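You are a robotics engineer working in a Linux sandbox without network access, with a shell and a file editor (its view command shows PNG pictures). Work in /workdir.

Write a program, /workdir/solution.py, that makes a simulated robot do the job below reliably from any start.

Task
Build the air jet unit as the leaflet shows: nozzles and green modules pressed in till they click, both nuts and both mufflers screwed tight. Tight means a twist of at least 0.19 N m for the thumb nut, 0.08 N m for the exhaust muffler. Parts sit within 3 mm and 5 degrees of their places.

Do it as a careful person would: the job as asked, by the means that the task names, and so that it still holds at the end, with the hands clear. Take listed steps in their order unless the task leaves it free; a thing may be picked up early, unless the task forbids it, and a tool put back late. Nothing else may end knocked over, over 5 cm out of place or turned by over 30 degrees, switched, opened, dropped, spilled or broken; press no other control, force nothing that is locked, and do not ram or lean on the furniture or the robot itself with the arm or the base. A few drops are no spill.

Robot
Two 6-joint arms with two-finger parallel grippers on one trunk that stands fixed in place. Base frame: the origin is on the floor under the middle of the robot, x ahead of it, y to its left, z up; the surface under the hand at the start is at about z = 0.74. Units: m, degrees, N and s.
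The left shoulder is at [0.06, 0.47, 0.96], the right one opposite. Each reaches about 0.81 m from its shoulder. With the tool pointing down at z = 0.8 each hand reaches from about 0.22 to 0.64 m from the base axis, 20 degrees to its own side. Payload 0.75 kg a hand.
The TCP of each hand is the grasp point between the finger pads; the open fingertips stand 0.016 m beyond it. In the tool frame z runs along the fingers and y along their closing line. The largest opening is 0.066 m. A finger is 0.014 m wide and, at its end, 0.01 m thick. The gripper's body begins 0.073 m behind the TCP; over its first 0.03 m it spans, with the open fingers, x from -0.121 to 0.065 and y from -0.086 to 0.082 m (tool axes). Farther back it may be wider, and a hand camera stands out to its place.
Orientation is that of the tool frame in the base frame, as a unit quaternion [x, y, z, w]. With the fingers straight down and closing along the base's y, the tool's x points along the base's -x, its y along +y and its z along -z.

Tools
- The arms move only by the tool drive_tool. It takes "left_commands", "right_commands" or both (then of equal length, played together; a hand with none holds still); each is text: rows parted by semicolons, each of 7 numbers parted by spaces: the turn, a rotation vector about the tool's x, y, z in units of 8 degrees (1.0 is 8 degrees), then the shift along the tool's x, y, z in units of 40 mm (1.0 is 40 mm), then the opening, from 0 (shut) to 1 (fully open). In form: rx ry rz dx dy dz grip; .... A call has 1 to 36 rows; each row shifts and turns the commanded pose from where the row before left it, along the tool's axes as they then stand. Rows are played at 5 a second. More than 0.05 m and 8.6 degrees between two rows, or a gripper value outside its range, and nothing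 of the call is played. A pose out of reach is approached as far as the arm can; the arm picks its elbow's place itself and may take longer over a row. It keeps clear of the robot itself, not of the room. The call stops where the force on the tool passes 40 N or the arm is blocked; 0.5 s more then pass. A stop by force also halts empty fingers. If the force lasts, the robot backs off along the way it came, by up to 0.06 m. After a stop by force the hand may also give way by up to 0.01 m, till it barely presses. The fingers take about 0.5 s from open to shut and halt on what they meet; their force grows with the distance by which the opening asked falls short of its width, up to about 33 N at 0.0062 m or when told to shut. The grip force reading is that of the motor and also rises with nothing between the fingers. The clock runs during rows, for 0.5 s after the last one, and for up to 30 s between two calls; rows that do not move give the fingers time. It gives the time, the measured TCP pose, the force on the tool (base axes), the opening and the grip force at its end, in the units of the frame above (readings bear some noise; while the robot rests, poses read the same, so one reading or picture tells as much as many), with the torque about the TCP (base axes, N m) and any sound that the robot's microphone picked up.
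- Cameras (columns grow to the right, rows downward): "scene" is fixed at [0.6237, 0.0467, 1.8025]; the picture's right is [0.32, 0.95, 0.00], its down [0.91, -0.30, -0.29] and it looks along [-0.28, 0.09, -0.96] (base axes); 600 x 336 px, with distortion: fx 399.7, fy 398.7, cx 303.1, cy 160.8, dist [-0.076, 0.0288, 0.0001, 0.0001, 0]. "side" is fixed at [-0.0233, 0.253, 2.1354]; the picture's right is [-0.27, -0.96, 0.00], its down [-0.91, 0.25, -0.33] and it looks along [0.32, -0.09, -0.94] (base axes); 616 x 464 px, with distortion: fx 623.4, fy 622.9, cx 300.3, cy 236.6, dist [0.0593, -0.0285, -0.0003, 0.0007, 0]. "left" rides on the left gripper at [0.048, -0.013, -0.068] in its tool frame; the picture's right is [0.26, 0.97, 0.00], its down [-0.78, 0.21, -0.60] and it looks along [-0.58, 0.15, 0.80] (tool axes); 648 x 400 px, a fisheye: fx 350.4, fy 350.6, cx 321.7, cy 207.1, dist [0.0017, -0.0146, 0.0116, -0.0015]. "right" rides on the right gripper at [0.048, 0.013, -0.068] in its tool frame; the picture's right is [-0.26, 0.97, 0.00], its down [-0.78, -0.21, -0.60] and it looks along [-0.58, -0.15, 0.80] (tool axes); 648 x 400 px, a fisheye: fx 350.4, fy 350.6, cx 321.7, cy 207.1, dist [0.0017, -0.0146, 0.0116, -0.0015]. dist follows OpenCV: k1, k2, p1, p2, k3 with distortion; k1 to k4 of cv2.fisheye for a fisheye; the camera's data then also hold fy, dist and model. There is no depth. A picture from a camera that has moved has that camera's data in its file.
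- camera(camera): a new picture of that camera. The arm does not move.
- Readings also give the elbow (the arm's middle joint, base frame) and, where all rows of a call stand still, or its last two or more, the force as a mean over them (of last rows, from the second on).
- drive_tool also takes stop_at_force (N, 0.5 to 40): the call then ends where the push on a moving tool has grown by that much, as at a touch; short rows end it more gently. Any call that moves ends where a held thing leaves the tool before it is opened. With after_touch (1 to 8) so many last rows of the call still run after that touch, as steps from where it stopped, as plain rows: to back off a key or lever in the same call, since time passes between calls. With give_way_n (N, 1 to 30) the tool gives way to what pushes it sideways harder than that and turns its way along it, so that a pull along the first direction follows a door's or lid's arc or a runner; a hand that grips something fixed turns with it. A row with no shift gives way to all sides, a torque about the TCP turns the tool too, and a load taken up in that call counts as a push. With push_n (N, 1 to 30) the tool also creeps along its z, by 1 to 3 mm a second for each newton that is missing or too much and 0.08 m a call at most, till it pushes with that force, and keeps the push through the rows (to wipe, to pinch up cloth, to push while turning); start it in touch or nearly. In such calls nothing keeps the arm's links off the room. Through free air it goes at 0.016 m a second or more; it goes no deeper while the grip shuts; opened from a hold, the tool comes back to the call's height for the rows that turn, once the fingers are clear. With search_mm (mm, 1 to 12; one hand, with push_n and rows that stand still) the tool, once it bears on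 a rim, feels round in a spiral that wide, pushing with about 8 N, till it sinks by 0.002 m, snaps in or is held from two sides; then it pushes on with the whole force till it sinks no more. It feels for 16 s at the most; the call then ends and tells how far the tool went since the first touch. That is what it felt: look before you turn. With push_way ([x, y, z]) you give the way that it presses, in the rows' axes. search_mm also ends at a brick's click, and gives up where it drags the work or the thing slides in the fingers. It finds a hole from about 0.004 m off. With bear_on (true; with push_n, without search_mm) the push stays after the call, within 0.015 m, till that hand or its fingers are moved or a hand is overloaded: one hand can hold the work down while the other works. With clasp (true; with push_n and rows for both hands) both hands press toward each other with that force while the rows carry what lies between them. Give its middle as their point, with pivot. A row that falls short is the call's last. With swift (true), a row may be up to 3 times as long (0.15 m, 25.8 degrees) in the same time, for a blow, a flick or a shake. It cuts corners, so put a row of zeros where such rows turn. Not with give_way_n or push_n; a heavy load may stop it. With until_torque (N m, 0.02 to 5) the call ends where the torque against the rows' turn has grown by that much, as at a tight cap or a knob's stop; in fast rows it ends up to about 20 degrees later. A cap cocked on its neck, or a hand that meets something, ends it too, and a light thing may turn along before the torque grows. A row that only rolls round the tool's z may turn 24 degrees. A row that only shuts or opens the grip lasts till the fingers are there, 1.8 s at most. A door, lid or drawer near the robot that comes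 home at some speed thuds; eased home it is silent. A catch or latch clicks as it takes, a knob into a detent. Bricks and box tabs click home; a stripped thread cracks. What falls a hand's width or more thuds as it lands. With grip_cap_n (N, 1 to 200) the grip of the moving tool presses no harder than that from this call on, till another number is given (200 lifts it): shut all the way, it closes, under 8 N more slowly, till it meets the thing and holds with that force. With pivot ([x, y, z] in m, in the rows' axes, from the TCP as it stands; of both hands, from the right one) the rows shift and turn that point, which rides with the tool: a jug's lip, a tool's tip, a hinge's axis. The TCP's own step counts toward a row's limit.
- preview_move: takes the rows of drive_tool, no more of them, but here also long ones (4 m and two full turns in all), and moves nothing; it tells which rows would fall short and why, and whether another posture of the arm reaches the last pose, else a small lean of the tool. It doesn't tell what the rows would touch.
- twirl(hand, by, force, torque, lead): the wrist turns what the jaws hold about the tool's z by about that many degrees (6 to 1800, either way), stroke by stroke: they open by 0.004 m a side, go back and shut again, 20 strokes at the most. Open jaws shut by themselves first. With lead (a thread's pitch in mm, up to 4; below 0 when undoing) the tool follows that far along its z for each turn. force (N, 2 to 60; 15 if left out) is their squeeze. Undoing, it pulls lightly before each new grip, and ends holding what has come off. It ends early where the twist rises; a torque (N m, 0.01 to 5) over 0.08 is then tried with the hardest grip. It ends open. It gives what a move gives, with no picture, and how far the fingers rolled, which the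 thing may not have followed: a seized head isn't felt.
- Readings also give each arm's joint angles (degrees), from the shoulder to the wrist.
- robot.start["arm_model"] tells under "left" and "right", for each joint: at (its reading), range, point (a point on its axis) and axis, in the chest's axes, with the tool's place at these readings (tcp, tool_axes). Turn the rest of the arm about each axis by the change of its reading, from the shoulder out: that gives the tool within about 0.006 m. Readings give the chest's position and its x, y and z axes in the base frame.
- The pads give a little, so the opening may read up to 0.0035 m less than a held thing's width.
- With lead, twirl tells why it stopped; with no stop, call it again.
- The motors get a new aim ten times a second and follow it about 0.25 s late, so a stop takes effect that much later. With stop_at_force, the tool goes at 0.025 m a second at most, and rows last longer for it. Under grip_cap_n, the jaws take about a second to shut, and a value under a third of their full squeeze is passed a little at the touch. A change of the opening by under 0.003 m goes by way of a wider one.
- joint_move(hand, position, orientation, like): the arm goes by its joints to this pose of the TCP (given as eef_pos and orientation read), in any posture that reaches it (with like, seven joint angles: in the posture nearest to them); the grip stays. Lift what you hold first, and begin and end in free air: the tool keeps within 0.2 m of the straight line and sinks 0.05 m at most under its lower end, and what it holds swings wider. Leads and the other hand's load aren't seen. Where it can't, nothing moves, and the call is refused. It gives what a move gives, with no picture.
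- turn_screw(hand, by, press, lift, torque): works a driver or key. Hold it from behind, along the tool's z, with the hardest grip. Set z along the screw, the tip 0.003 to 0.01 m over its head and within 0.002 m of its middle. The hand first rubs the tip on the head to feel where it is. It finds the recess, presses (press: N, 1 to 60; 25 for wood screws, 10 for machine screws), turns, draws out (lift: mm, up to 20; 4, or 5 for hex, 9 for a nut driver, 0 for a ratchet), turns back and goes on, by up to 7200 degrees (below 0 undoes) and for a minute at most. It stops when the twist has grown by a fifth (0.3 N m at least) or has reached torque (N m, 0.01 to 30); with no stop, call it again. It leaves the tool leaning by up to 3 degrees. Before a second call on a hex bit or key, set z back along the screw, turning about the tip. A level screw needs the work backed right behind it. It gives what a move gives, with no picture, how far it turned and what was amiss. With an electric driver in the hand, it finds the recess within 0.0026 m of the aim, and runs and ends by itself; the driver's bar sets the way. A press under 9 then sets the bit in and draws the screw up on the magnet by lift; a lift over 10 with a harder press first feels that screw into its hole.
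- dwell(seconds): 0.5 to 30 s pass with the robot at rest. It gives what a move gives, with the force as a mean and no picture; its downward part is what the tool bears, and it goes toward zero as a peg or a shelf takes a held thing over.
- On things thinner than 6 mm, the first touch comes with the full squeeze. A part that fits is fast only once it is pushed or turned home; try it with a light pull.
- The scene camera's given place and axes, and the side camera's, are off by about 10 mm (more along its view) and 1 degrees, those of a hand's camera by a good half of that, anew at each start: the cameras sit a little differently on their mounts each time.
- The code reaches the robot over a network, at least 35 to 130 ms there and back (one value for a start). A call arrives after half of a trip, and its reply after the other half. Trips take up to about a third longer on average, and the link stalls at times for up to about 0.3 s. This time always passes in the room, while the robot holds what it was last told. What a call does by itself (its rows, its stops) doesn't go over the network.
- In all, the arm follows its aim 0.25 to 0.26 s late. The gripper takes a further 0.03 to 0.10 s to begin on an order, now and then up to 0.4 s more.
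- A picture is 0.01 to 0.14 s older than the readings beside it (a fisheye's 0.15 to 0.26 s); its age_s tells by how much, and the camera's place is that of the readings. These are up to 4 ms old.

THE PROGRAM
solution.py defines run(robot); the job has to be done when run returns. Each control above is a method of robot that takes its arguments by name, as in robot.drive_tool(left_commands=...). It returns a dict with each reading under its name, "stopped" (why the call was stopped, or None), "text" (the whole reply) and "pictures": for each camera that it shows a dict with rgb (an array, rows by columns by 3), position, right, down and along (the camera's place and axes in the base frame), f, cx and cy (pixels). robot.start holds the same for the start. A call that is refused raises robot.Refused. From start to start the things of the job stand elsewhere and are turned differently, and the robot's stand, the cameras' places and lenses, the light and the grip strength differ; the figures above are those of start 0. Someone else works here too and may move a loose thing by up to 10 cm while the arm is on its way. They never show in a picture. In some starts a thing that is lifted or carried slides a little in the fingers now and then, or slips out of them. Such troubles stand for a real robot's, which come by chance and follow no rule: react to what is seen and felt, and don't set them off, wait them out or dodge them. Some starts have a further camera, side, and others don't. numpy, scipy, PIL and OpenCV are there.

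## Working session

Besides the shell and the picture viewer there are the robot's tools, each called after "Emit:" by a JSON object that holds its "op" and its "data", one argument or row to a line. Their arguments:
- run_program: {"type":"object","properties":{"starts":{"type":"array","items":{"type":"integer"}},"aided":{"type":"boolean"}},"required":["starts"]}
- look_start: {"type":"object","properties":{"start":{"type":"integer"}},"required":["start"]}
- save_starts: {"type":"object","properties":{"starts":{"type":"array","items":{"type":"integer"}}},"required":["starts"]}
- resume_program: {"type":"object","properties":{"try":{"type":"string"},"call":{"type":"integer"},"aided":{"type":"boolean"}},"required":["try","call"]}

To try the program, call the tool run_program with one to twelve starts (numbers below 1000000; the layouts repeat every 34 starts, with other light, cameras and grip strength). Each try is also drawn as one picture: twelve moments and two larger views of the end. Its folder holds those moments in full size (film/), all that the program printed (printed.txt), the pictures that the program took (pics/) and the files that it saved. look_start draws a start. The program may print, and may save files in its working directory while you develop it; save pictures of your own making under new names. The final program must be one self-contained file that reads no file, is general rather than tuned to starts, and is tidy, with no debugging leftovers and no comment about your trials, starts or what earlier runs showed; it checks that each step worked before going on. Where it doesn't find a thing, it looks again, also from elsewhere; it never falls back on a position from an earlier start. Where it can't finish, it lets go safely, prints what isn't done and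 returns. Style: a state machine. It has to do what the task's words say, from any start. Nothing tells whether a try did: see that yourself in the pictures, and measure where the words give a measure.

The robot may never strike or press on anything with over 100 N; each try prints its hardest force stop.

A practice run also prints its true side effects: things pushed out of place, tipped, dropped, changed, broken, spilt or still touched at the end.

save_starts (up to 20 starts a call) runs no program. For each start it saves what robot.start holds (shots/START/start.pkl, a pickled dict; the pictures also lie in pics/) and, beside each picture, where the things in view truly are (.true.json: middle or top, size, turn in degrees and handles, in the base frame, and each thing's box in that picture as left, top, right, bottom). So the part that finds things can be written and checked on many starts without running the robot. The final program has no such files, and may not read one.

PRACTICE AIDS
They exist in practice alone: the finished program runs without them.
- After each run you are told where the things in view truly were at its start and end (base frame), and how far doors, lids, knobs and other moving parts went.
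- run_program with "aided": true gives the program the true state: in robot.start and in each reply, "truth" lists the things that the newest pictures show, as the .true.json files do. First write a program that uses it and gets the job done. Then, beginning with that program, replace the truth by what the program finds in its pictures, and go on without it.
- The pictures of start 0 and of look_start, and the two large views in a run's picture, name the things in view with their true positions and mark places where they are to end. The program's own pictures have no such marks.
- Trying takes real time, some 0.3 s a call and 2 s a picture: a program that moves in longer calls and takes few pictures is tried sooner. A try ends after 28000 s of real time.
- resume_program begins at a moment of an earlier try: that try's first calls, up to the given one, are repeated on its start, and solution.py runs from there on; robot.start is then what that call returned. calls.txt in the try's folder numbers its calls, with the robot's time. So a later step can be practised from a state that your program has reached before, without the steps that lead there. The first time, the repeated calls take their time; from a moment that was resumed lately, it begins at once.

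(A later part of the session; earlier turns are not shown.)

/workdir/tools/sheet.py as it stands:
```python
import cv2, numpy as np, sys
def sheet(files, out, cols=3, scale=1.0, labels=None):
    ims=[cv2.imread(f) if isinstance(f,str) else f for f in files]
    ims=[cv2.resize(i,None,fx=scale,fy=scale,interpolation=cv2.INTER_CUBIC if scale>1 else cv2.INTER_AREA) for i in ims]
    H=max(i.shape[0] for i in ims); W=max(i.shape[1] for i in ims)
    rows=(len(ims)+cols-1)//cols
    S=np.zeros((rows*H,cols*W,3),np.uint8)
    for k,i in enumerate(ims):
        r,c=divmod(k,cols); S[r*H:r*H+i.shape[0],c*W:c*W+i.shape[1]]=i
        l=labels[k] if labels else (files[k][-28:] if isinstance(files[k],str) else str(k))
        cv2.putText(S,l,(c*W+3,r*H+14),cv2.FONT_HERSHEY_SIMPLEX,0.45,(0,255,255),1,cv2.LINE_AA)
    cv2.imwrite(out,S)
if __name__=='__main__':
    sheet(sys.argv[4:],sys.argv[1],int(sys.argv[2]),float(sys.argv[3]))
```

View /workdir/v/a.png

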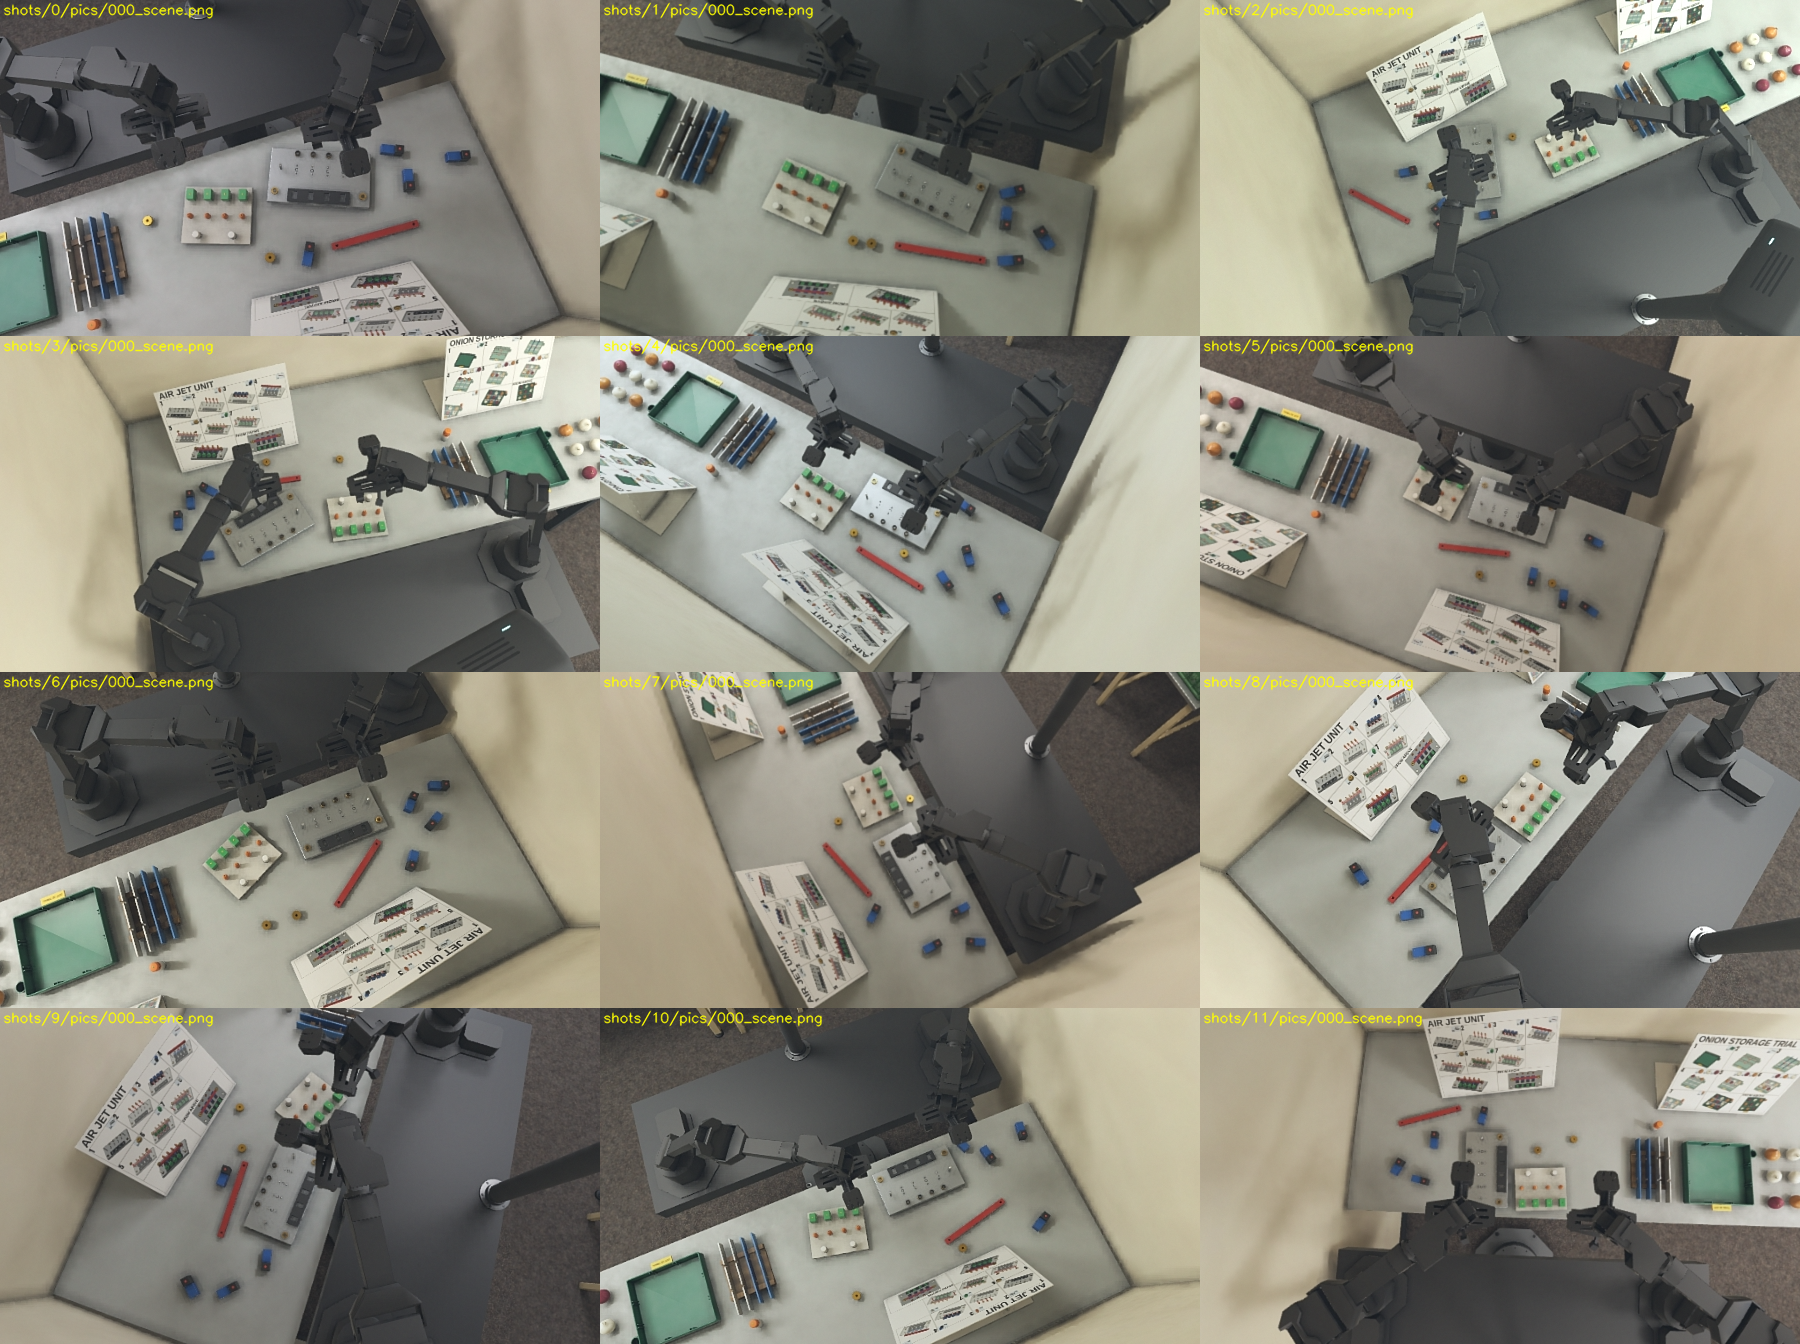

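View /workdir/v/d.png

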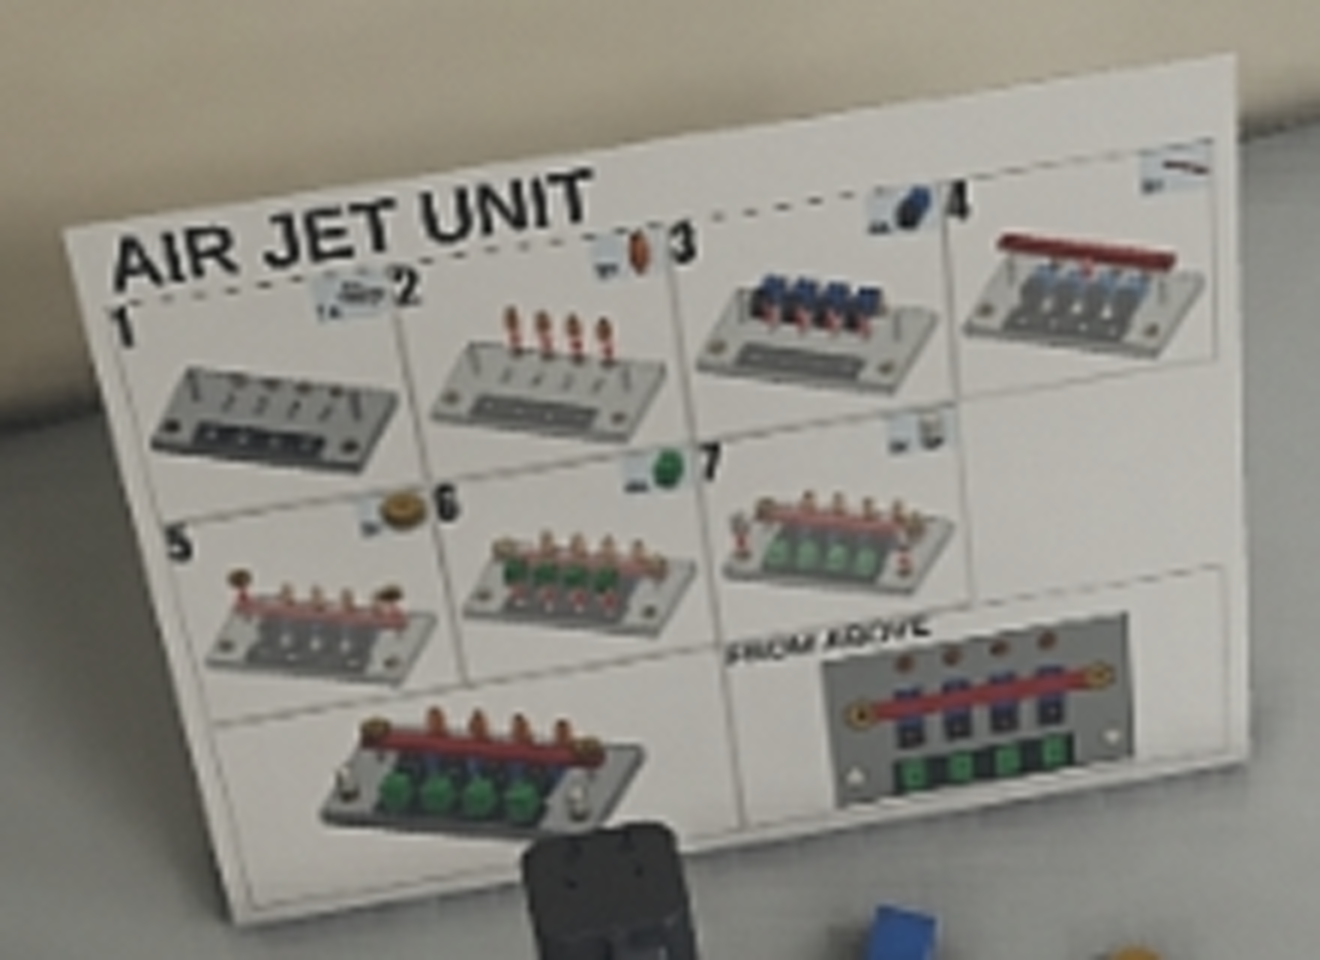

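View /workdir/v/b.png

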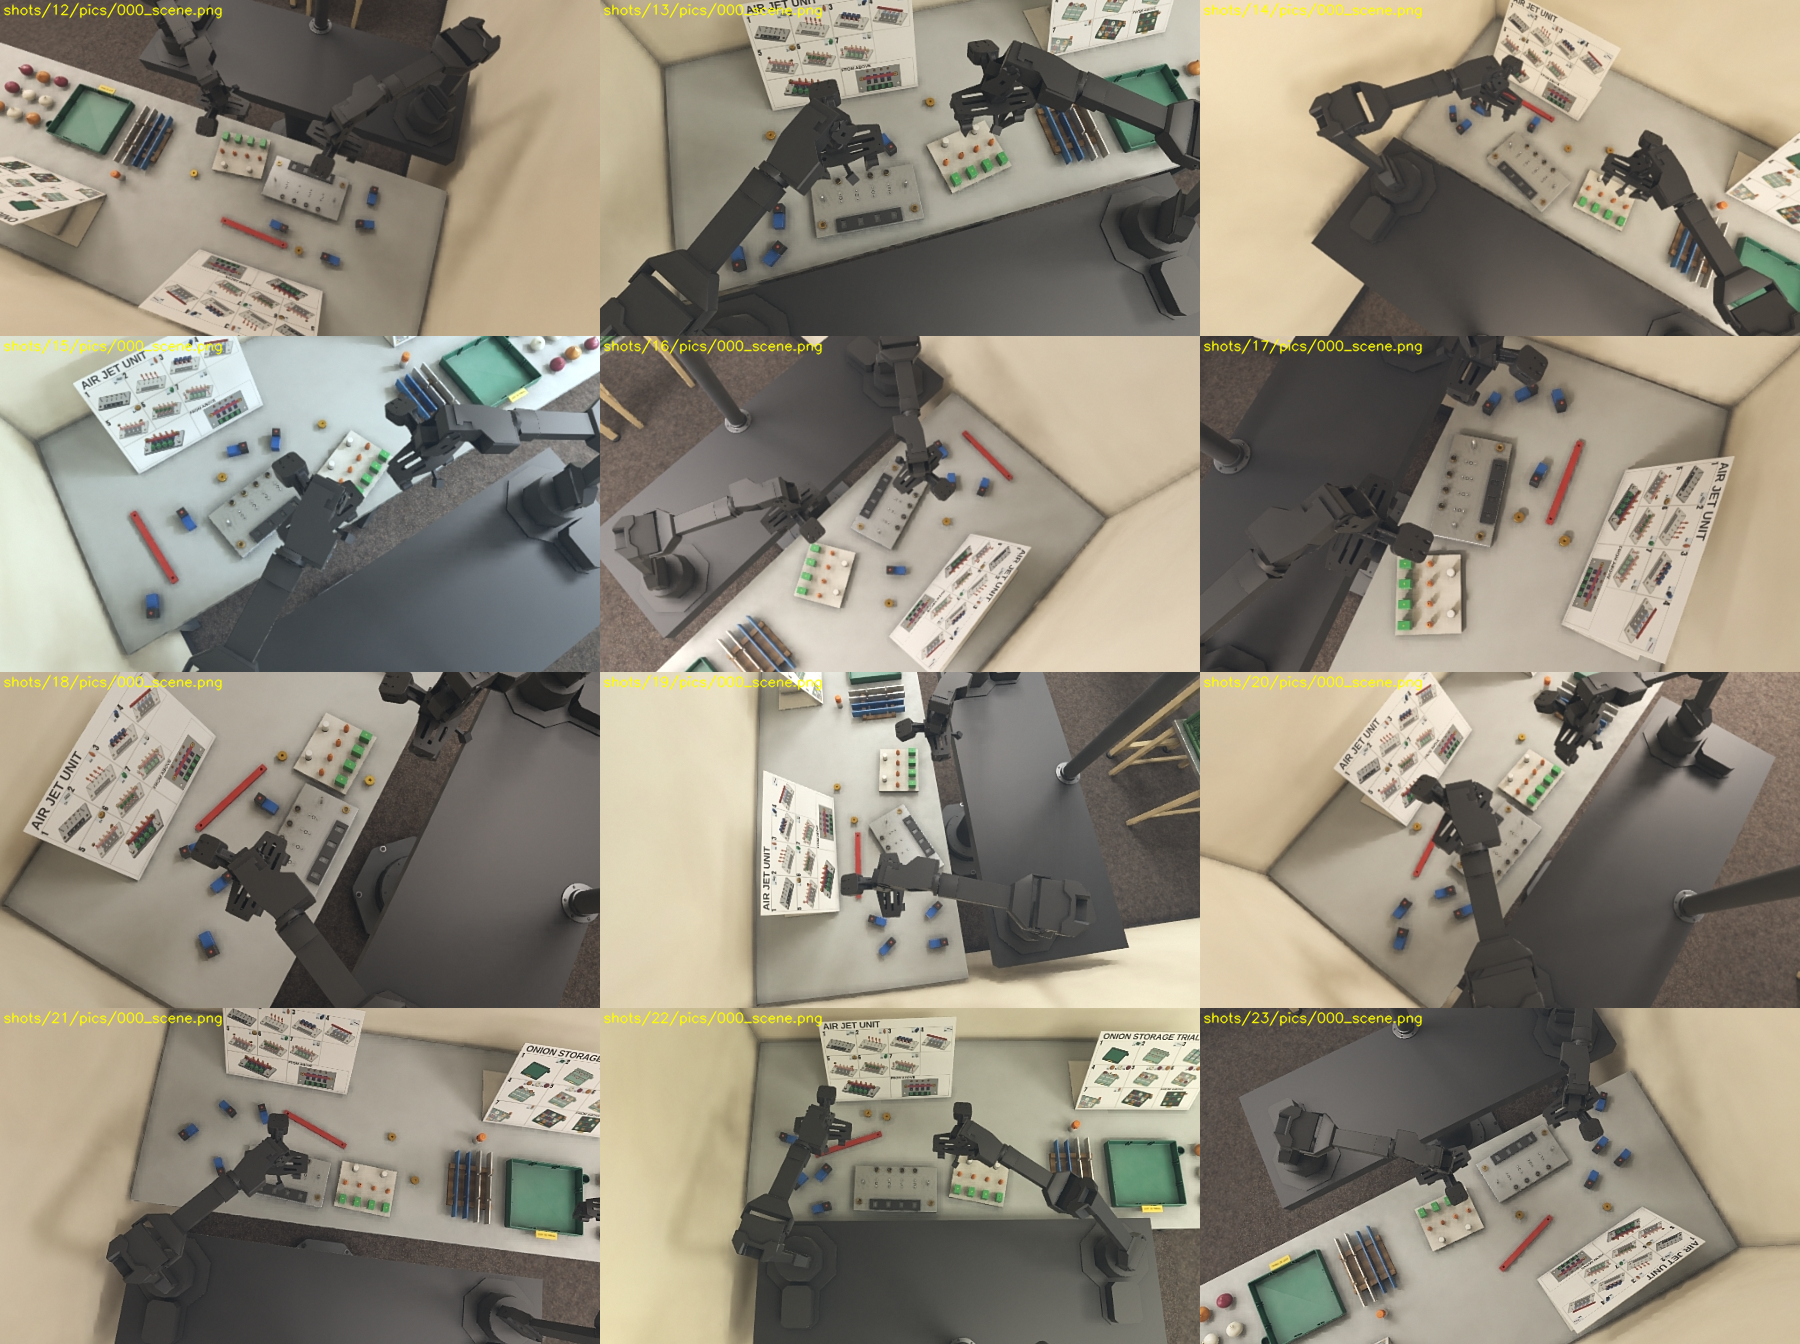

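```bash
cd /workdir; cat > tools/truth.py <<'E'
import json,glob,numpy as np
def things(s):
    out=[]
    for f in sorted(glob.glob(f'/workdir/shots/{s}/pics/*.true.json')):
        for t in json.load(open(f))['things']:
            if not any(o['name']==t['name'] and np.allclose(o['centre'],t['centre'],atol=1e-4) for o in out): out.append(t)
    return out
E
python3 -c "
import sys; sys.path.insert(0,'tools')
from truth import *
import pickle
for s in range(34):
    T=things(s); st=pickle.load(open(f'shots/{s}/start.pkl','rb'))
    def g(n): return [t for t in T if t['name']==n]
    f=lambda t:'(%.2f %.2f %d)'%(t['centre'][0],t['centre'][1],t['yaw'])
    print(s,'side' if 'side' in st['pictures'] else '    ','M',*map(f,g('valve manifold')),g('valve manifold')[0]['foot_top_z'][0],'B',*map(f,g('clamp bar')),'V',*map(f,g('solenoid valve')),'N',*['(%.2f %.2f)'%tuple(t['centre'][:2]) for t in g('thumb nut')],'T',np.round(np.mean([t['centre'][:2] for t in g('air nozzle')],0),2),g('air nozzle')[0]['yaw'])
print(set(t['name'] for s in range(34) for t in things(s)))
print(set((t['name'],tuple(t['size']),tuple(t['foot_top_z']),t['tilt']) for s in range(34) for t in things(s)))
"
```

```text
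0 side M (0.37 0.17 68) 0.74 B (0.56 0.26 87) V (0.43 0.55 164) (0.36 0.39 155) (0.55 0.08 -119) (0.45 0.40 72) N (0.53 -0.02) T [ 0.38 -0.12] 161.0
1 side M (0.38 0.21 -100) 0.74 B (0.54 0.28 96) V (0.34 0.42 -152) (0.41 0.42 96) (0.43 0.53 -43) (0.51 0.45 -161) N (0.58 0.05) T [ 0.5  -0.11] 173.0
2 side M (0.44 0.28 164) 0.74 B (0.43 0.63 -140) V (0.25 0.30 -16) (0.27 0.46 111) (0.50 0.50 -12) (0.34 0.44 -158) N (0.42 0.44) T [ 0.37 -0.04] -179.0
3 side M (0.38 0.22 107) 0.74 B (0.54 0.19 85) V (0.53 0.45 84) (0.33 0.43 175) (0.47 0.50 81) (0.55 0.38 140) N (0.61 0.17) T [ 0.34 -0.07] 173.0
4 side M (0.37 0.19 -90) 0.74 B (0.54 0.26 87) V (0.47 0.60 -36) (0.25 0.37 169) (0.50 0.43 151) (0.39 0.45 -47) N (0.48 0.28) T [ 0.47 -0.07] 176.0
5 side M (0.37 0.18 -89) 0.74 B (0.54 0.11 -77) V (0.59 0.52 -14) (0.37 0.47 -5) (0.55 0.32 96) (0.59 0.43 100) N (0.55 0.39) T [ 0.39 -0.08] 172.0
6 side M (0.35 0.15 90) 0.74 B (0.52 0.14 123) V (0.55 0.30 47) (0.37 0.49 156) (0.39 0.39 -137) (0.47 0.42 27) N (0.56 -0.16) T [ 0.36 -0.16] -154.0
7 side M (0.35 0.17 93) 0.74 B (0.55 0.08 107) V (0.27 0.37 91) (0.41 0.43 -90) (0.53 0.26 -53) (0.28 0.48 60) N (0.25 -0.05) T [ 0.37 -0.11] 180.0
8 side M (0.39 0.20 92) 0.74 B (0.51 0.31 -90) V (0.63 0.43 76) (0.34 0.46 -41) (0.57 0.17 23) (0.43 0.41 -41) N (0.60 0.01) T [ 0.39 -0.05] -179.0
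9 side M (0.36 0.16 -94) 0.74 B (0.50 0.22 -88) V (0.35 0.36 -167) (0.53 0.49 47) (0.42 0.47 -45) (0.55 0.16 -1) N (0.53 0.06) T [ 0.37 -0.14] 157.0
10 side M (0.37 0.21 -89) 0.74 B (0.57 0.33 103) V (0.35 0.61 78) (0.38 0.46 98) (0.66 0.52 -152) (0.31 0.40 -69) N (0.64 -0.11) T [ 0.43 -0.1 ] 167.0
11 side M (0.47 0.14 2) 0.74 B (0.66 0.36 -73) V (0.42 0.37 -12) (0.57 0.33 87) (0.47 0.46 62) (0.67 0.16 77) N (0.55 -0.04) T [ 0.41 -0.06] -176.0
12 side M (0.41 0.16 -90) 0.74 B (0.62 0.05 88) V (0.57 0.12 177) (0.36 0.39 -86) (0.61 0.31 -1) (0.47 0.39 16) N (0.62 0.21) T [ 0.38 -0.1 ] -172.0
13 side M (0.33 0.14 -94) 0.74 B (0.50 0.30 111) V (0.35 0.37 79) (0.27 0.48 -86) (0.26 0.39 37) (0.47 0.05 -69) N (0.56 -0.10) T [ 0.39 -0.15] -170.0
14 side M (0.33 0.16 -105) 0.74 B (0.57 0.29 -94) V (0.50 0.23 -93) (0.36 0.45 -101) (0.46 0.45 178) (0.39 0.52 -53) N (0.48 0.07) T [ 0.39 -0.12] -178.0
15 side M (0.46 0.15 -80) 0.74 B (0.52 0.46 5) V (0.38 0.53 -111) (0.65 0.13 -17) (0.62 0.02 57) (0.54 0.35 94) N (0.60 0.21) T [ 0.44 -0.13] -158.0
16 side M (0.35 0.17 -74) 0.74 B (0.46 0.53 175) V (0.53 0.43 22) (0.44 0.36 44) (0.51 0.02 -47) (0.33 0.43 -105) N (0.52 0.25) T [ 0.36 -0.14] -150.0
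17 side M (0.34 0.16 100) 0.74 B (0.55 0.27 -90) V (0.37 0.47 140) (0.46 0.48 36) (0.29 0.40 -9) (0.48 0.26 -5) N (0.47 0.14) T [ 0.35 -0.11] -156.0
18 side M (0.41 0.15 -89) 0.74 B (0.63 0.13 73) V (0.54 0.33 -23) (0.50 0.47 -124) (0.55 0.11 85) (0.65 0.30 141) N (0.57 -0.02) T [ 0.46 -0.1 ] 179.0
19 side M (0.40 0.17 -65) 0.74 B (0.58 0.22 86) V (0.34 0.41 -52) (0.34 0.51 -88) (0.51 0.50 -50) (0.53 0.42 68) N (0.64 -0.09) T [ 0.4  -0.13] 173.0
20 side M (0.34 0.14 86) 0.74 B (0.52 0.25 -78) V (0.41 0.53 21) (0.31 0.36 150) (0.39 0.35 -40) (0.47 0.46 -1) N (0.60 0.24) T [ 0.39 -0.12] 177.0
21 side M (0.40 0.20 -95) 0.74 B (0.57 0.12 -113) V (0.40 0.41 -62) (0.50 0.54 -132) (0.60 0.30 114) (0.60 0.42 -36) N (0.44 -0.22) T [ 0.4  -0.07] 176.0
22 side M (0.29 0.19 -92) 0.74 B (0.45 0.35 -71) V (0.35 0.43 49) (0.47 0.55 163) (0.23 0.43 14) (0.32 0.51 -135) N (0.56 0.29) T [ 0.33 -0.09] 168.0
23 side M (0.38 0.14 -86) 0.74 B (0.62 0.03 -71) V (0.31 0.48 -134) (0.52 0.45 21) (0.53 0.32 33) (0.44 0.40 24) N (0.64 0.32) T [ 0.44 -0.16] 178.0
24 side M (0.32 0.17 -83) 0.74 B (0.55 0.15 -77) V (0.49 0.41 -2) (0.42 0.45 33) (0.32 0.57 110) (0.39 0.36 -38) N (0.47 0.27) T [ 0.41 -0.15] -149.0
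25 side M (0.43 0.18 -78) 0.74 B (0.60 0.18 -75) V (0.44 0.55 41) (0.40 0.47 -139) (0.51 0.40 -16) (0.59 0.44 82) N (0.68 0.23) T [ 0.53 -0.12] -158.0
26 side M (0.44 0.15 -104) 0.74 B (0.62 0.37 -82) V (0.45 0.36 43) (0.41 0.46 121) (0.53 0.49 -64) (0.55 0.39 20) N (0.61 -0.11) T [ 0.4  -0.15] 144.0
27 side M (0.52 0.17 -177) 0.74 B (0.58 0.39 -110) V (0.71 0.44 162) (0.42 0.61 26) (0.40 0.53 117) (0.43 0.32 -111) N (0.61 0.04) T [ 0.49 -0.02] 178.0
28 side M (0.37 0.17 -84) 0.74 B (0.49 0.15 -89) V (0.54 0.53 -52) (0.59 0.36 83) (0.36 0.42 12) (0.44 0.46 166) N (0.62 0.08) T [ 0.51 -0.12] -173.0
29 side M (0.47 0.15 -82) 0.74 B (0.58 0.17 -89) V (0.37 0.39 -151) (0.51 0.39 -62) (0.45 0.51 -75) (0.69 0.32 18) N (0.64 0.06) T [ 0.5  -0.14] 148.0
30 side M (0.39 0.14 90) 0.74 B (0.53 0.30 -87) V (0.46 0.39 -103) (0.46 0.32 -93) (0.36 0.53 90) (0.34 0.34 89) N (0.53 0.01) T [ 0.32 -0.12] -172.0
31 side M (0.35 0.30 84) 0.74 B (0.47 0.32 -88) V (0.47 0.51 -176) (0.48 0.62 50) (0.30 0.51 -60) (0.52 0.27 177) N (0.47 0.09) T [ 0.34 -0.05] -167.0
32 side M (0.46 0.18 -99) 0.74 B (0.63 0.10 -91) V (0.62 0.30 -55) (0.55 0.49 98) (0.54 0.38 -75) (0.39 0.46 45) N (0.61 -0.08) T [ 0.44 -0.09] 174.0
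33 side M (0.43 0.18 -92) 0.74 B (0.57 0.04 81) V (0.58 0.29 -96) (0.59 0.40 -111) (0.48 0.47 32) (0.36 0.38 69) N (0.59 0.35) T [ 0.39 -0.08] -173.0
{'thumb nut', 'clamp bar', 'solenoid valve', 'air nozzle', 'valve manifold', 'exhaust muffler', 'driver module'}
{('valve manifold', (0.27, 0.15, 0.067), (0.74, 0.807), 0), ('exhaust muffler', (0.018, 0.018, 0.037), (0.747, 0.784), 0), ('solenoid valve', (0.024, 0.06, 0.033), (0.74, 0.773), 0), ('thumb nut', (0.026, 0.026, 0.016), (0.74, 0.756), 0), ('clamp bar', (0.236, 0.018, 0.01), (0.74, 0.75), 0), ('driver module', (0.02, 0.028, 0.036), (0.746, 0.782), 0), ('air nozzle', (0.014, 0.014, 0.039), (0.744, 0.783), 0)}
```

```bash
cd /workdir; cat > solution.py <<'E'
import numpy as np, os, sys, pickle, time
from scipy.spatial.transform import Rotation as Rot

def down(yaw, pitch=0.0):
    return Rot.from_euler('z', yaw, degrees=True) * Rot.from_quat([0, 1, 0, 0]) * Rot.from_euler('y', pitch, degrees=True)

def run(robot):
    print(os.getcwd(), os.listdir('.'), os.path.exists('/workdir/tools'), [a for a in dir(robot) if a[0] != '_'])
    last = robot.start
    log = []
    def pose(h): return np.array(last[h + '_eef_pos']), Rot.from_quat(last[h + '_orientation'])
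    cmd = {h: pose(h) for h in ('left', 'right')}
    def go(h, p, R, grip=1.0, step=0.03, hold=0, **kw):
        nonlocal last
        p = np.array(p, float)
        p0, R0 = cmd[h]
        rv = (R0.inv() * R).as_rotvec()
        n = max(1, int(np.ceil(max(np.linalg.norm(p - p0) / step, np.degrees(np.linalg.norm(rv)) / 8))))
        rows = []
        for i in range(n):
            Ri = R0 * Rot.from_rotvec(rv * i / n)
            d = Ri.inv().apply((p - p0) / n) / 0.04
            rows.append(' '.join('%.5f' % v for v in [*(np.degrees(rv) / n / 8), *d, grip]))
        rows += ['0 0 0 0 0 0 %f' % grip] * hold
        t0 = time.time()
        last = robot.drive_tool(**{h + '_commands': ';'.join(rows)}, **kw)
        cmd[h] = (p, R)
        pm, Rm = pose(h)
        print('go', h, np.round(p, 4), 'err mm', np.round((pm - p) * 1000, 1), 'deg', np.round(np.degrees((Rm * R.inv()).as_rotvec()), 2), last[h + '_contact_force'], last['stopped'], list(last['pictures']), 't', last['t'], 'real', round(time.time() - t0, 2))
    def pic(c):
        r = robot.camera(camera=c)
        log.append(r)
        return r
    go('left', [0.36, 0.17, 0.95], down(0)); print(last['text']); print(last.keys())
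    r = pic('left'); print(r['text'])
    go('left', [0.36, 0.17, 0.95], down(0))
    go('left', [0.36, 0.17, 0.95], down(0))
    go('left', [0.38, 0.17, 0.87], down(-22)); pic('left')
    go('left', [0.38, 0.17, 0.83], down(-22)); pic('left')
    go('left', [0.41, 0.25, 0.83], down(-22)); pic('left')
    go('left', [0.35, 0.09, 0.83], down(-22)); pic('left')
    go('left', [0.44, 0.15, 0.82], down(-22)); pic('left')
    go('left', [0.38, 0.17, 0.85], down(68)); pic('left')
    go('left', [0.452, 0.396, 0.85], down(-18)); pic('left')
    go('left', [0.452, 0.396, 0.80], down(-18)); pic('left')
    go('left', [0.452, 0.396, 0.80], down(72)); pic('left')
    go('left', [0.55, 0.34, 0.80], down(0)); pic('left')
    go('left', [0.55, 0.30, 0.92], down(0)); pic('left')
    go('left', [0.60, 0.32, 0.96], down(-15, 20)); pic('left')
    go('left', [0.60, 0.20, 0.96], down(-15, 20)); pic('left')
    go('left', [0.40, 0.40, 1.0], down(0));
    go('right', [0.39, -0.12, 0.87], down(-19)); pic('right')
    go('right', [0.39, -0.10, 0.82], down(-19)); pic('right')
    go('right', [0.34, -0.08, 0.82], down(-19)); pic('right')
    go('right', [0.446, -0.092, 0.81], down(-19)); pic('right')
    go('right', [0.446, -0.092, 0.81], down(70)); pic('right')
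    go('right', [0.529, -0.017, 0.79], down(20)); pic('right')
    pickle.dump(log, open('log.pkl', 'wb'))
E
```

```text
(no output)
```

Emit:
{"op": "run_program", "data": {
  "starts": [0],
  "aided": true
}}

```text
start 0: the program ran to its end; ended at 39 s after 43 calls; force stops 0; side effects: none; picture: runs/003_start0/film.png
truly, at the start (base frame, m): valve manifold middle [0.369, 0.171, 0.773], turned 68.0 degrees; solenoid valve middle [0.433, 0.552, 0.756], turned 164.0 degrees; solenoid valve middle [0.358, 0.386, 0.756], turned 155.0 degrees; solenoid valve middle [0.551, 0.079, 0.756], turned -119.0 degrees; solenoid valve middle [0.452, 0.396, 0.756], turned 72.0 degrees; clamp bar middle [0.56, 0.26, 0.745], turned 87.0 degrees; driver module middle [0.354, -0.036, 0.764], turned -109.0 degrees; air nozzle middle [0.406, -0.054, 0.763], turned 161.0 degrees; driver module middle [0.339, -0.08, 0.764], turned -109.0 degrees; air nozzle middle [0.391, -0.098, 0.763], turned 161.0 degrees; driver module middle [0.325, -0.124, 0.764], turned -109.0 degrees; air nozzle middle [0.377, -0.141, 0.763], turned 161.0 degrees; driver module middle [0.31, -0.167, 0.764], turned -109.0 degrees; air nozzle middle [0.362, -0.185, 0.763], turned 161.0 degrees; thumb nut middle [0.529, -0.017, 0.748], turned -170.0 degrees; exhaust muffler middle [0.446, -0.092, 0.765], turned 161.0 degrees
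truly, at the end (base frame, m): valve manifold middle [0.369, 0.171, 0.773], turned 68.0 degrees; solenoid valve middle [0.433, 0.552, 0.756], turned 164.0 degrees; solenoid valve middle [0.358, 0.386, 0.756], turned 155.0 degrees; solenoid valve middle [0.551, 0.079, 0.756], turned -119.0 degrees; solenoid valve middle [0.452, 0.396, 0.756], turned 72.0 degrees; clamp bar middle [0.56, 0.26, 0.745], turned 87.0 degrees; driver module middle [0.354, -0.036, 0.764], turned -109.0 degrees; air nozzle middle [0.406, -0.054, 0.763], turned 161.0 degrees; driver module middle [0.339, -0.08, 0.764], turned -109.0 degrees; air nozzle middle [0.391, -0.098, 0.763], turned 161.0 degrees; driver module middle [0.325, -0.124, 0.764], turned -109.0 degrees; driver module middle [0.31, -0.167, 0.764], turned -109.0 degrees; thumb nut middle [0.529, -0.017, 0.748], turned -170.0 degrees; exhaust muffler middle [0.446, -0.092, 0.765], turned 161.0 degrees; thumb nut middle [0.337, -0.299, 0.748], turned 128.0 degrees; exhaust muffler middle [0.417, -0.179, 0.765], turned 161.0 degrees
, 0.3, 1.4] None [] t 2.1 real 0.57
go left [0.36 0.17 0.95] err mm [2.6 1.  4.4] deg [-0.34 -0.46  0.11] [1.0, -0.3, 1.7] None [] t 2.9 real 0.59
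go left [0.38 0.17 0.87] err mm [ 0.3 -3.6  6. ] deg [-0.6 -0.7  0.1] [0.8, -1.8, 1.4] None [] t 4.0 real 0.85
go left [0.38 0.17 0.83] err mm [ 1.1 -3.9  5.9] deg [-0.6  -0.7  -0.15] [-0.5, 0.4, 1.6] None [] t 5.1 real 0.69
go left [0.41 0.25 0.83] err mm [ 0.1 -1.7 -4.1] deg [0.31 0.41 0.1 ] [3.3, -2.3, -2.1] None [] t 6.3 real 0.88
go left [0.35 0.09 0.83] err mm [0.3 3.  1.9] deg [ 0.18 -0.27 -0.26] [-2.8, 4.4, 1.3] None [] t 8.2 real 1.28
go left [0.44 0.15 0.82] err mm [-1.8  1.   2.4] deg [ 0.2  -0.16  0.32] [-3.4, 2.8, 0.5] None [] t 9.7 real 1.0
go left [0.38 0.17 0.85] err mm [ 1.8  0.7 -5. ] deg [ 0.47  0.32 -0.17] [4.1, -3.5, -1.9] None [] t 12.7 real 2.66
go left [0.452 0.396 0.85 ] err mm [-3.8 -2.5 -4.1] deg [-0.48  0.66  0.51] [-0.7, -0.7, -1.8] None [] t 15.6 real 1.91
go left [0.452 0.396 0.8  ] err mm [ 1.5 -3.6  4.6] deg [-0.79 -0.57  0.51] [0.1, 0.2, 1.1] None [] t 16.7 real 1.02
go left [0.452 0.396 0.8  ] err mm [ 0.7 -2.9  1.7] deg [-0.6  -0.15 -0.39] [-0.8, -0.6, -0.2] None [] t 19.7 real 2.76
go left [0.55 0.34 0.8 ] err mm [-2.8  0.   0.7] deg [-0.57  0.11  0.69] [-5.6, 1.6, 0.8] None [] t 22.2 real 1.79
go left [0.55 0.3  0.92] err mm [ -3.1   1.4 -14. ] deg [-0.23  1.49  0.  ] [0.5, 0.0, -2.0] None [] t 23.8 real 1.14
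go left [0.6  0.32 0.96] err mm [-25.3 -11.3 -24.5] deg [-1.25 -7.92  7.2 ] [-0.4, -0.1, -0.2] None [] t 25.0 real 1.14
go left [0.6  0.2  0.96] err mm [-23.2 108.2 -29.2] deg [-1.3  -8.27  7.2 ] [4.7, -0.4, -0.7] None [] t 25.9 real 0.77
go left [0.4 0.4 1. ] err mm [-50.6  82.  -60. ] deg [-1.84 -8.38  6.66] [2.9, -0.3, -0.3] None [] t 28.8 real 1.84
go right [ 0.39 -0.12  0.87] err mm [-2.7  3.1  4.6] deg [ 0.45 -0.08  0.58] [-1.3, -1.3, 1.1] None [] t 31.0 real 1.39
go right [ 0.39 -0.1   0.82] err mm [-0.6 -1.8  2.1] deg [-0.04  0.47  0.11] [-2.2, -3.9, 1.0] None [] t 32.0 real 0.72
go right [ 0.34 -0.08  0.82] err mm [-0.4  0.8 -6.6] deg [-0.47  0.66  0.24] [3.9, 3.9, -1.6] None [] t 33.1 real 0.85
go right [ 0.446 -0.092  0.81 ] err mm [-2.7  0.9 -0.3] deg [ 0.17  0.32 -0.23] [-3.1, -4.2, 0.6] None [] t 34.5 real 1.14
go right [ 0.446 -0.092  0.81 ] err mm [-1.8  1.9  1.3] deg [ 0.18  0.54 -0.36] [-3.4, -3.4, 0.1] None [] t 37.6 real 2.16
go right [ 0.529 -0.017  0.79 ] err mm [-40.9 -30.4   8.5] deg [ 0.3   0.29 23.07] [-5.6, -4.6, 2.0] None [] t 39.0 real 1.04
```

```bash
cd /workdir; ls runs/003_start0 runs/003_start0/pics | head -90; head -c 3500 runs/003_start0/printed.txt; cat runs/003_start0/calls.txt | cut -c1-200 | tail -22
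```

```text
runs/003_start0:
calls.txt
film
film.png
log.pkl
pics
printed.txt
solution.py

runs/003_start0/pics:
000_left.json
000_left.png
000_right.json
000_right.png
000_scene.json
000_scene.png
000_side.json
000_side.png
002_left.json
002_left.png
006_left.json
006_left.png
009_left.json
009_left.png
011_left.json
011_left.png
013_left.json
013_left.png
015_left.json
015_left.png
018_left.json
018_left.png
020_left.json
020_left.png
022_left.json
022_left.png
025_left.json
025_left.png
027_left.json
027_left.png
029_left.json
029_left.png
032_left.json
032_left.png
034_left.json
034_left.png
038_right.json
038_right.png
040_right.json
040_right.png
042_right.json
042_right.png
044_right.json
044_right.png
047_right.json
047_right.png
049_right.json
049_right.png
/workdir/runs/003_start0 ['.link', 'solution.py', 'printed.txt', 'pics'] True ['Refused', 'start']
go left [0.36 0.17 0.95] err mm [2.6 1.4 5.4] deg [-0.23 -0.34  0.  ] [1.0, -0.7, 0.8] None [] t 1.3 real 0.93
t: 1.3
left_eef_pos: [0.3626, 0.1714, 0.9554]
left_orientation: [0.0, 1.0, -0.002, 0.003]
left_contact_force: [1.0, -0.7, 0.8]
left_wrist_torque: [0.02, 0.02, -0.08]
left_width: 0.066
left_finger_force: 0.1
left_joint angles: [44.7, 14.8, 0.0, 90.6, 0.0, 74.1, 44.6]
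left_elbow: [0.1545, 0.3761, 1.2361]
right_eef_pos: [0.2713, -0.1003, 1.071]
right_orientation: [-0.002, 1.0, -0.008, -0.004]
right_contact_force: [0.8, 2.1, 0.8]
right_wrist_torque: [-0.06, 0.05, -0.02]
right_width: 0.0661
right_finger_force: 0.1
right_joint angles: [60.2, 14.2, 0.0, 69.2, 0.0, 97.7, 60.0]
right_elbow: [0.1219, -0.3558, 1.2355]
left joints allow a turn about the tool's z of: [220.0, -130.0]
chest position: [0.0001, 0.0001, 0.9599]
chest axes: [[1.0, 0.0, 0.0], [0.0, 1.0, 0.0], [0.0, 0.0, 1.0]]
dict_keys(['stopped', 'text', 't', 'left_eef_pos', 'left_orientation', 'left_contact_force', 'left_wrist_torque', 'left_width', 'left_finger_force', 'left_joint angles', 'left_elbow', 'right_eef_pos', 'right_orientation', 'right_contact_force', 'right_wrist_torque', 'right_width', 'right_finger_force', 'right_joint angles', 'right_elbow', "left joints allow a turn about the tool's z of", 'chest position', 'chest axes', 'truth', 'pictures'])
taken
go left [0.36 0.17 0.95] err mm [2.7 1.  4.6] deg [-0.34 -0.46  0.11] [-0.1, 0.3, 1.4] None [] t 2.1 real 0.57
go left [0.36 0.17 0.95] err mm [2.6 1.  4.4] deg [-0.34 -0.46  0.11] [1.0, -0.3, 1.7] None [] t 2.9 real 0.59
go left [0.38 0.17 0.87] err mm [ 0.3 -3.6  6. ] deg [-0.6 -0.7  0.1] [0.8, -1.8, 1.4] None [] t 4.0 real 0.85
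go left [0.38 0.17 0.83] err mm [ 1.1 -3.9  5.9] deg [-0.6  -0.7  -0.15] [-0.5, 0.4, 1.6] None [] t 5.1 real 0.69
go left [0.41 0.25 0.83] err mm [ 0.1 -1.7 -4.1] deg [0.31 0.41 0.1 ] [3.3, -2.3, -2.1] None [] t 6.3 real 0.88
go left [0.35 0.09 0.83] err mm [0.3 3.  1.9] deg [ 0.18 -0.27 -0.26] [-2.8, 4.4, 1.3] None [] t 8.2 real 1.28
go left [0.44 0.15 0.82] err mm [-1.8  1.   2.4] deg [ 0.2  -0.16  0.32] [-3.4, 2.8, 0.5] None [] t 9.7 real 1.0
go left [0.38 0.17 0.85] err mm [ 1.8  0.7 -5. ] deg [ 0.47  0.32 -0.17] [4.1, -3.5, -1.9] None [] t 12.7 real 2.66
go left [0.452 0.396 0.85 ] err mm [-3.8 -2.5 -4.1] deg [-0.48  0.66  0.51] [-0.7, -0.7, -1.8] None [] t 15.6 real 1.91
go left [0.452 0.396 0.8  ] err mm [ 1.5 -3.6  4.6] deg [-0.79 -0.57  0.51] [0.1, 0.2, 1.1] None [] t 16.7 real 1.02
go left [0.452 0.396 0.8  ] err mm [ 0.7 -2.9  1.7] deg [-0.6  -0.15 -0.39] [-0.8, -0.6, -0.2] None [] t 19.7 real 2.76
go left [0.55 0.34 0.8 ] err mm [-2.8  0.   0.7] deg [-0.57  0.11  0.69] [-5.6, 1.6, 0.8] None [] t 22.2 real 1.79
go left [0.55 0.3  0.92] err mm [ -3.1   1.4 -14. ] deg [-0.23  1.49  0.  ] [0.5, 0.0, -2.0] None [] t 23.8 real 1.14
go left [0.6  0.32 0.96] err mm [-25.3 -11.3 -24.5] deg [-1.25 -7.92  7.2 ] [-0.4, -0.1, -0.2] None [] t 25.0 real 1.14
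go left [0.6  0.2  0.96] err mm [-23.2 108.2 -29.2] deg [-1.3  -8.27  7.2 ] [4.7, -0.4, -0.7] None [] t 25.9 real 0.77
go left [0.4 0.4 1. ] err mm [-50.6  82.  -60. ] deg [-1.84 -8.38  6.66] [2.9, -0.3, -0.3] None [] t 28.8 real 1.84
go right [ 0.39 -0.12  0.87] err mm [-2.7  3.1  4.6] deg [ 0.45 -0.08  0.58] [-1.3, -1.3, 1.1] None [] t 31.0 real 1.39
go right [ 0.39 -0.1   0.82] err mm [-0.6 -1.8  2.1] deg [-0.04  0.47  0.11] [-2.2, -3.9, 122 19.8 s camera
23 22.2 s drive_tool
24 22.2 s camera
25 23.8 s drive_tool
26 23.9 s camera
27 25.0 s drive_tool
28 25.1 s camera
29 25.9 s drive_tool
30 25.9 s camera
31 28.8 s drive_tool
32 31.0 s drive_tool
33 31.1 s camera
34 32.0 s drive_tool
35 32.1 s camera
36 33.1 s drive_tool
37 33.1 s camera
38 34.5 s drive_tool
39 34.6 s camera
40 37.6 s drive_tool
41 37.6 s camera
42 39.0 s drive_tool
43 39.1 s camera
```

```bash
cd /workdir; P=runs/003_start0/pics; python3 tools/sheet.py v/a.png 3 1 $P/{002,006,009,011,013,015,018,020,022,025,027,029}_left.png;  python3 tools/sheet.py v/b.png 3 1 $P/{032,034}_left.png $P/{038,040,042,044,047,049}_right.png
```

```text
(no output)
```

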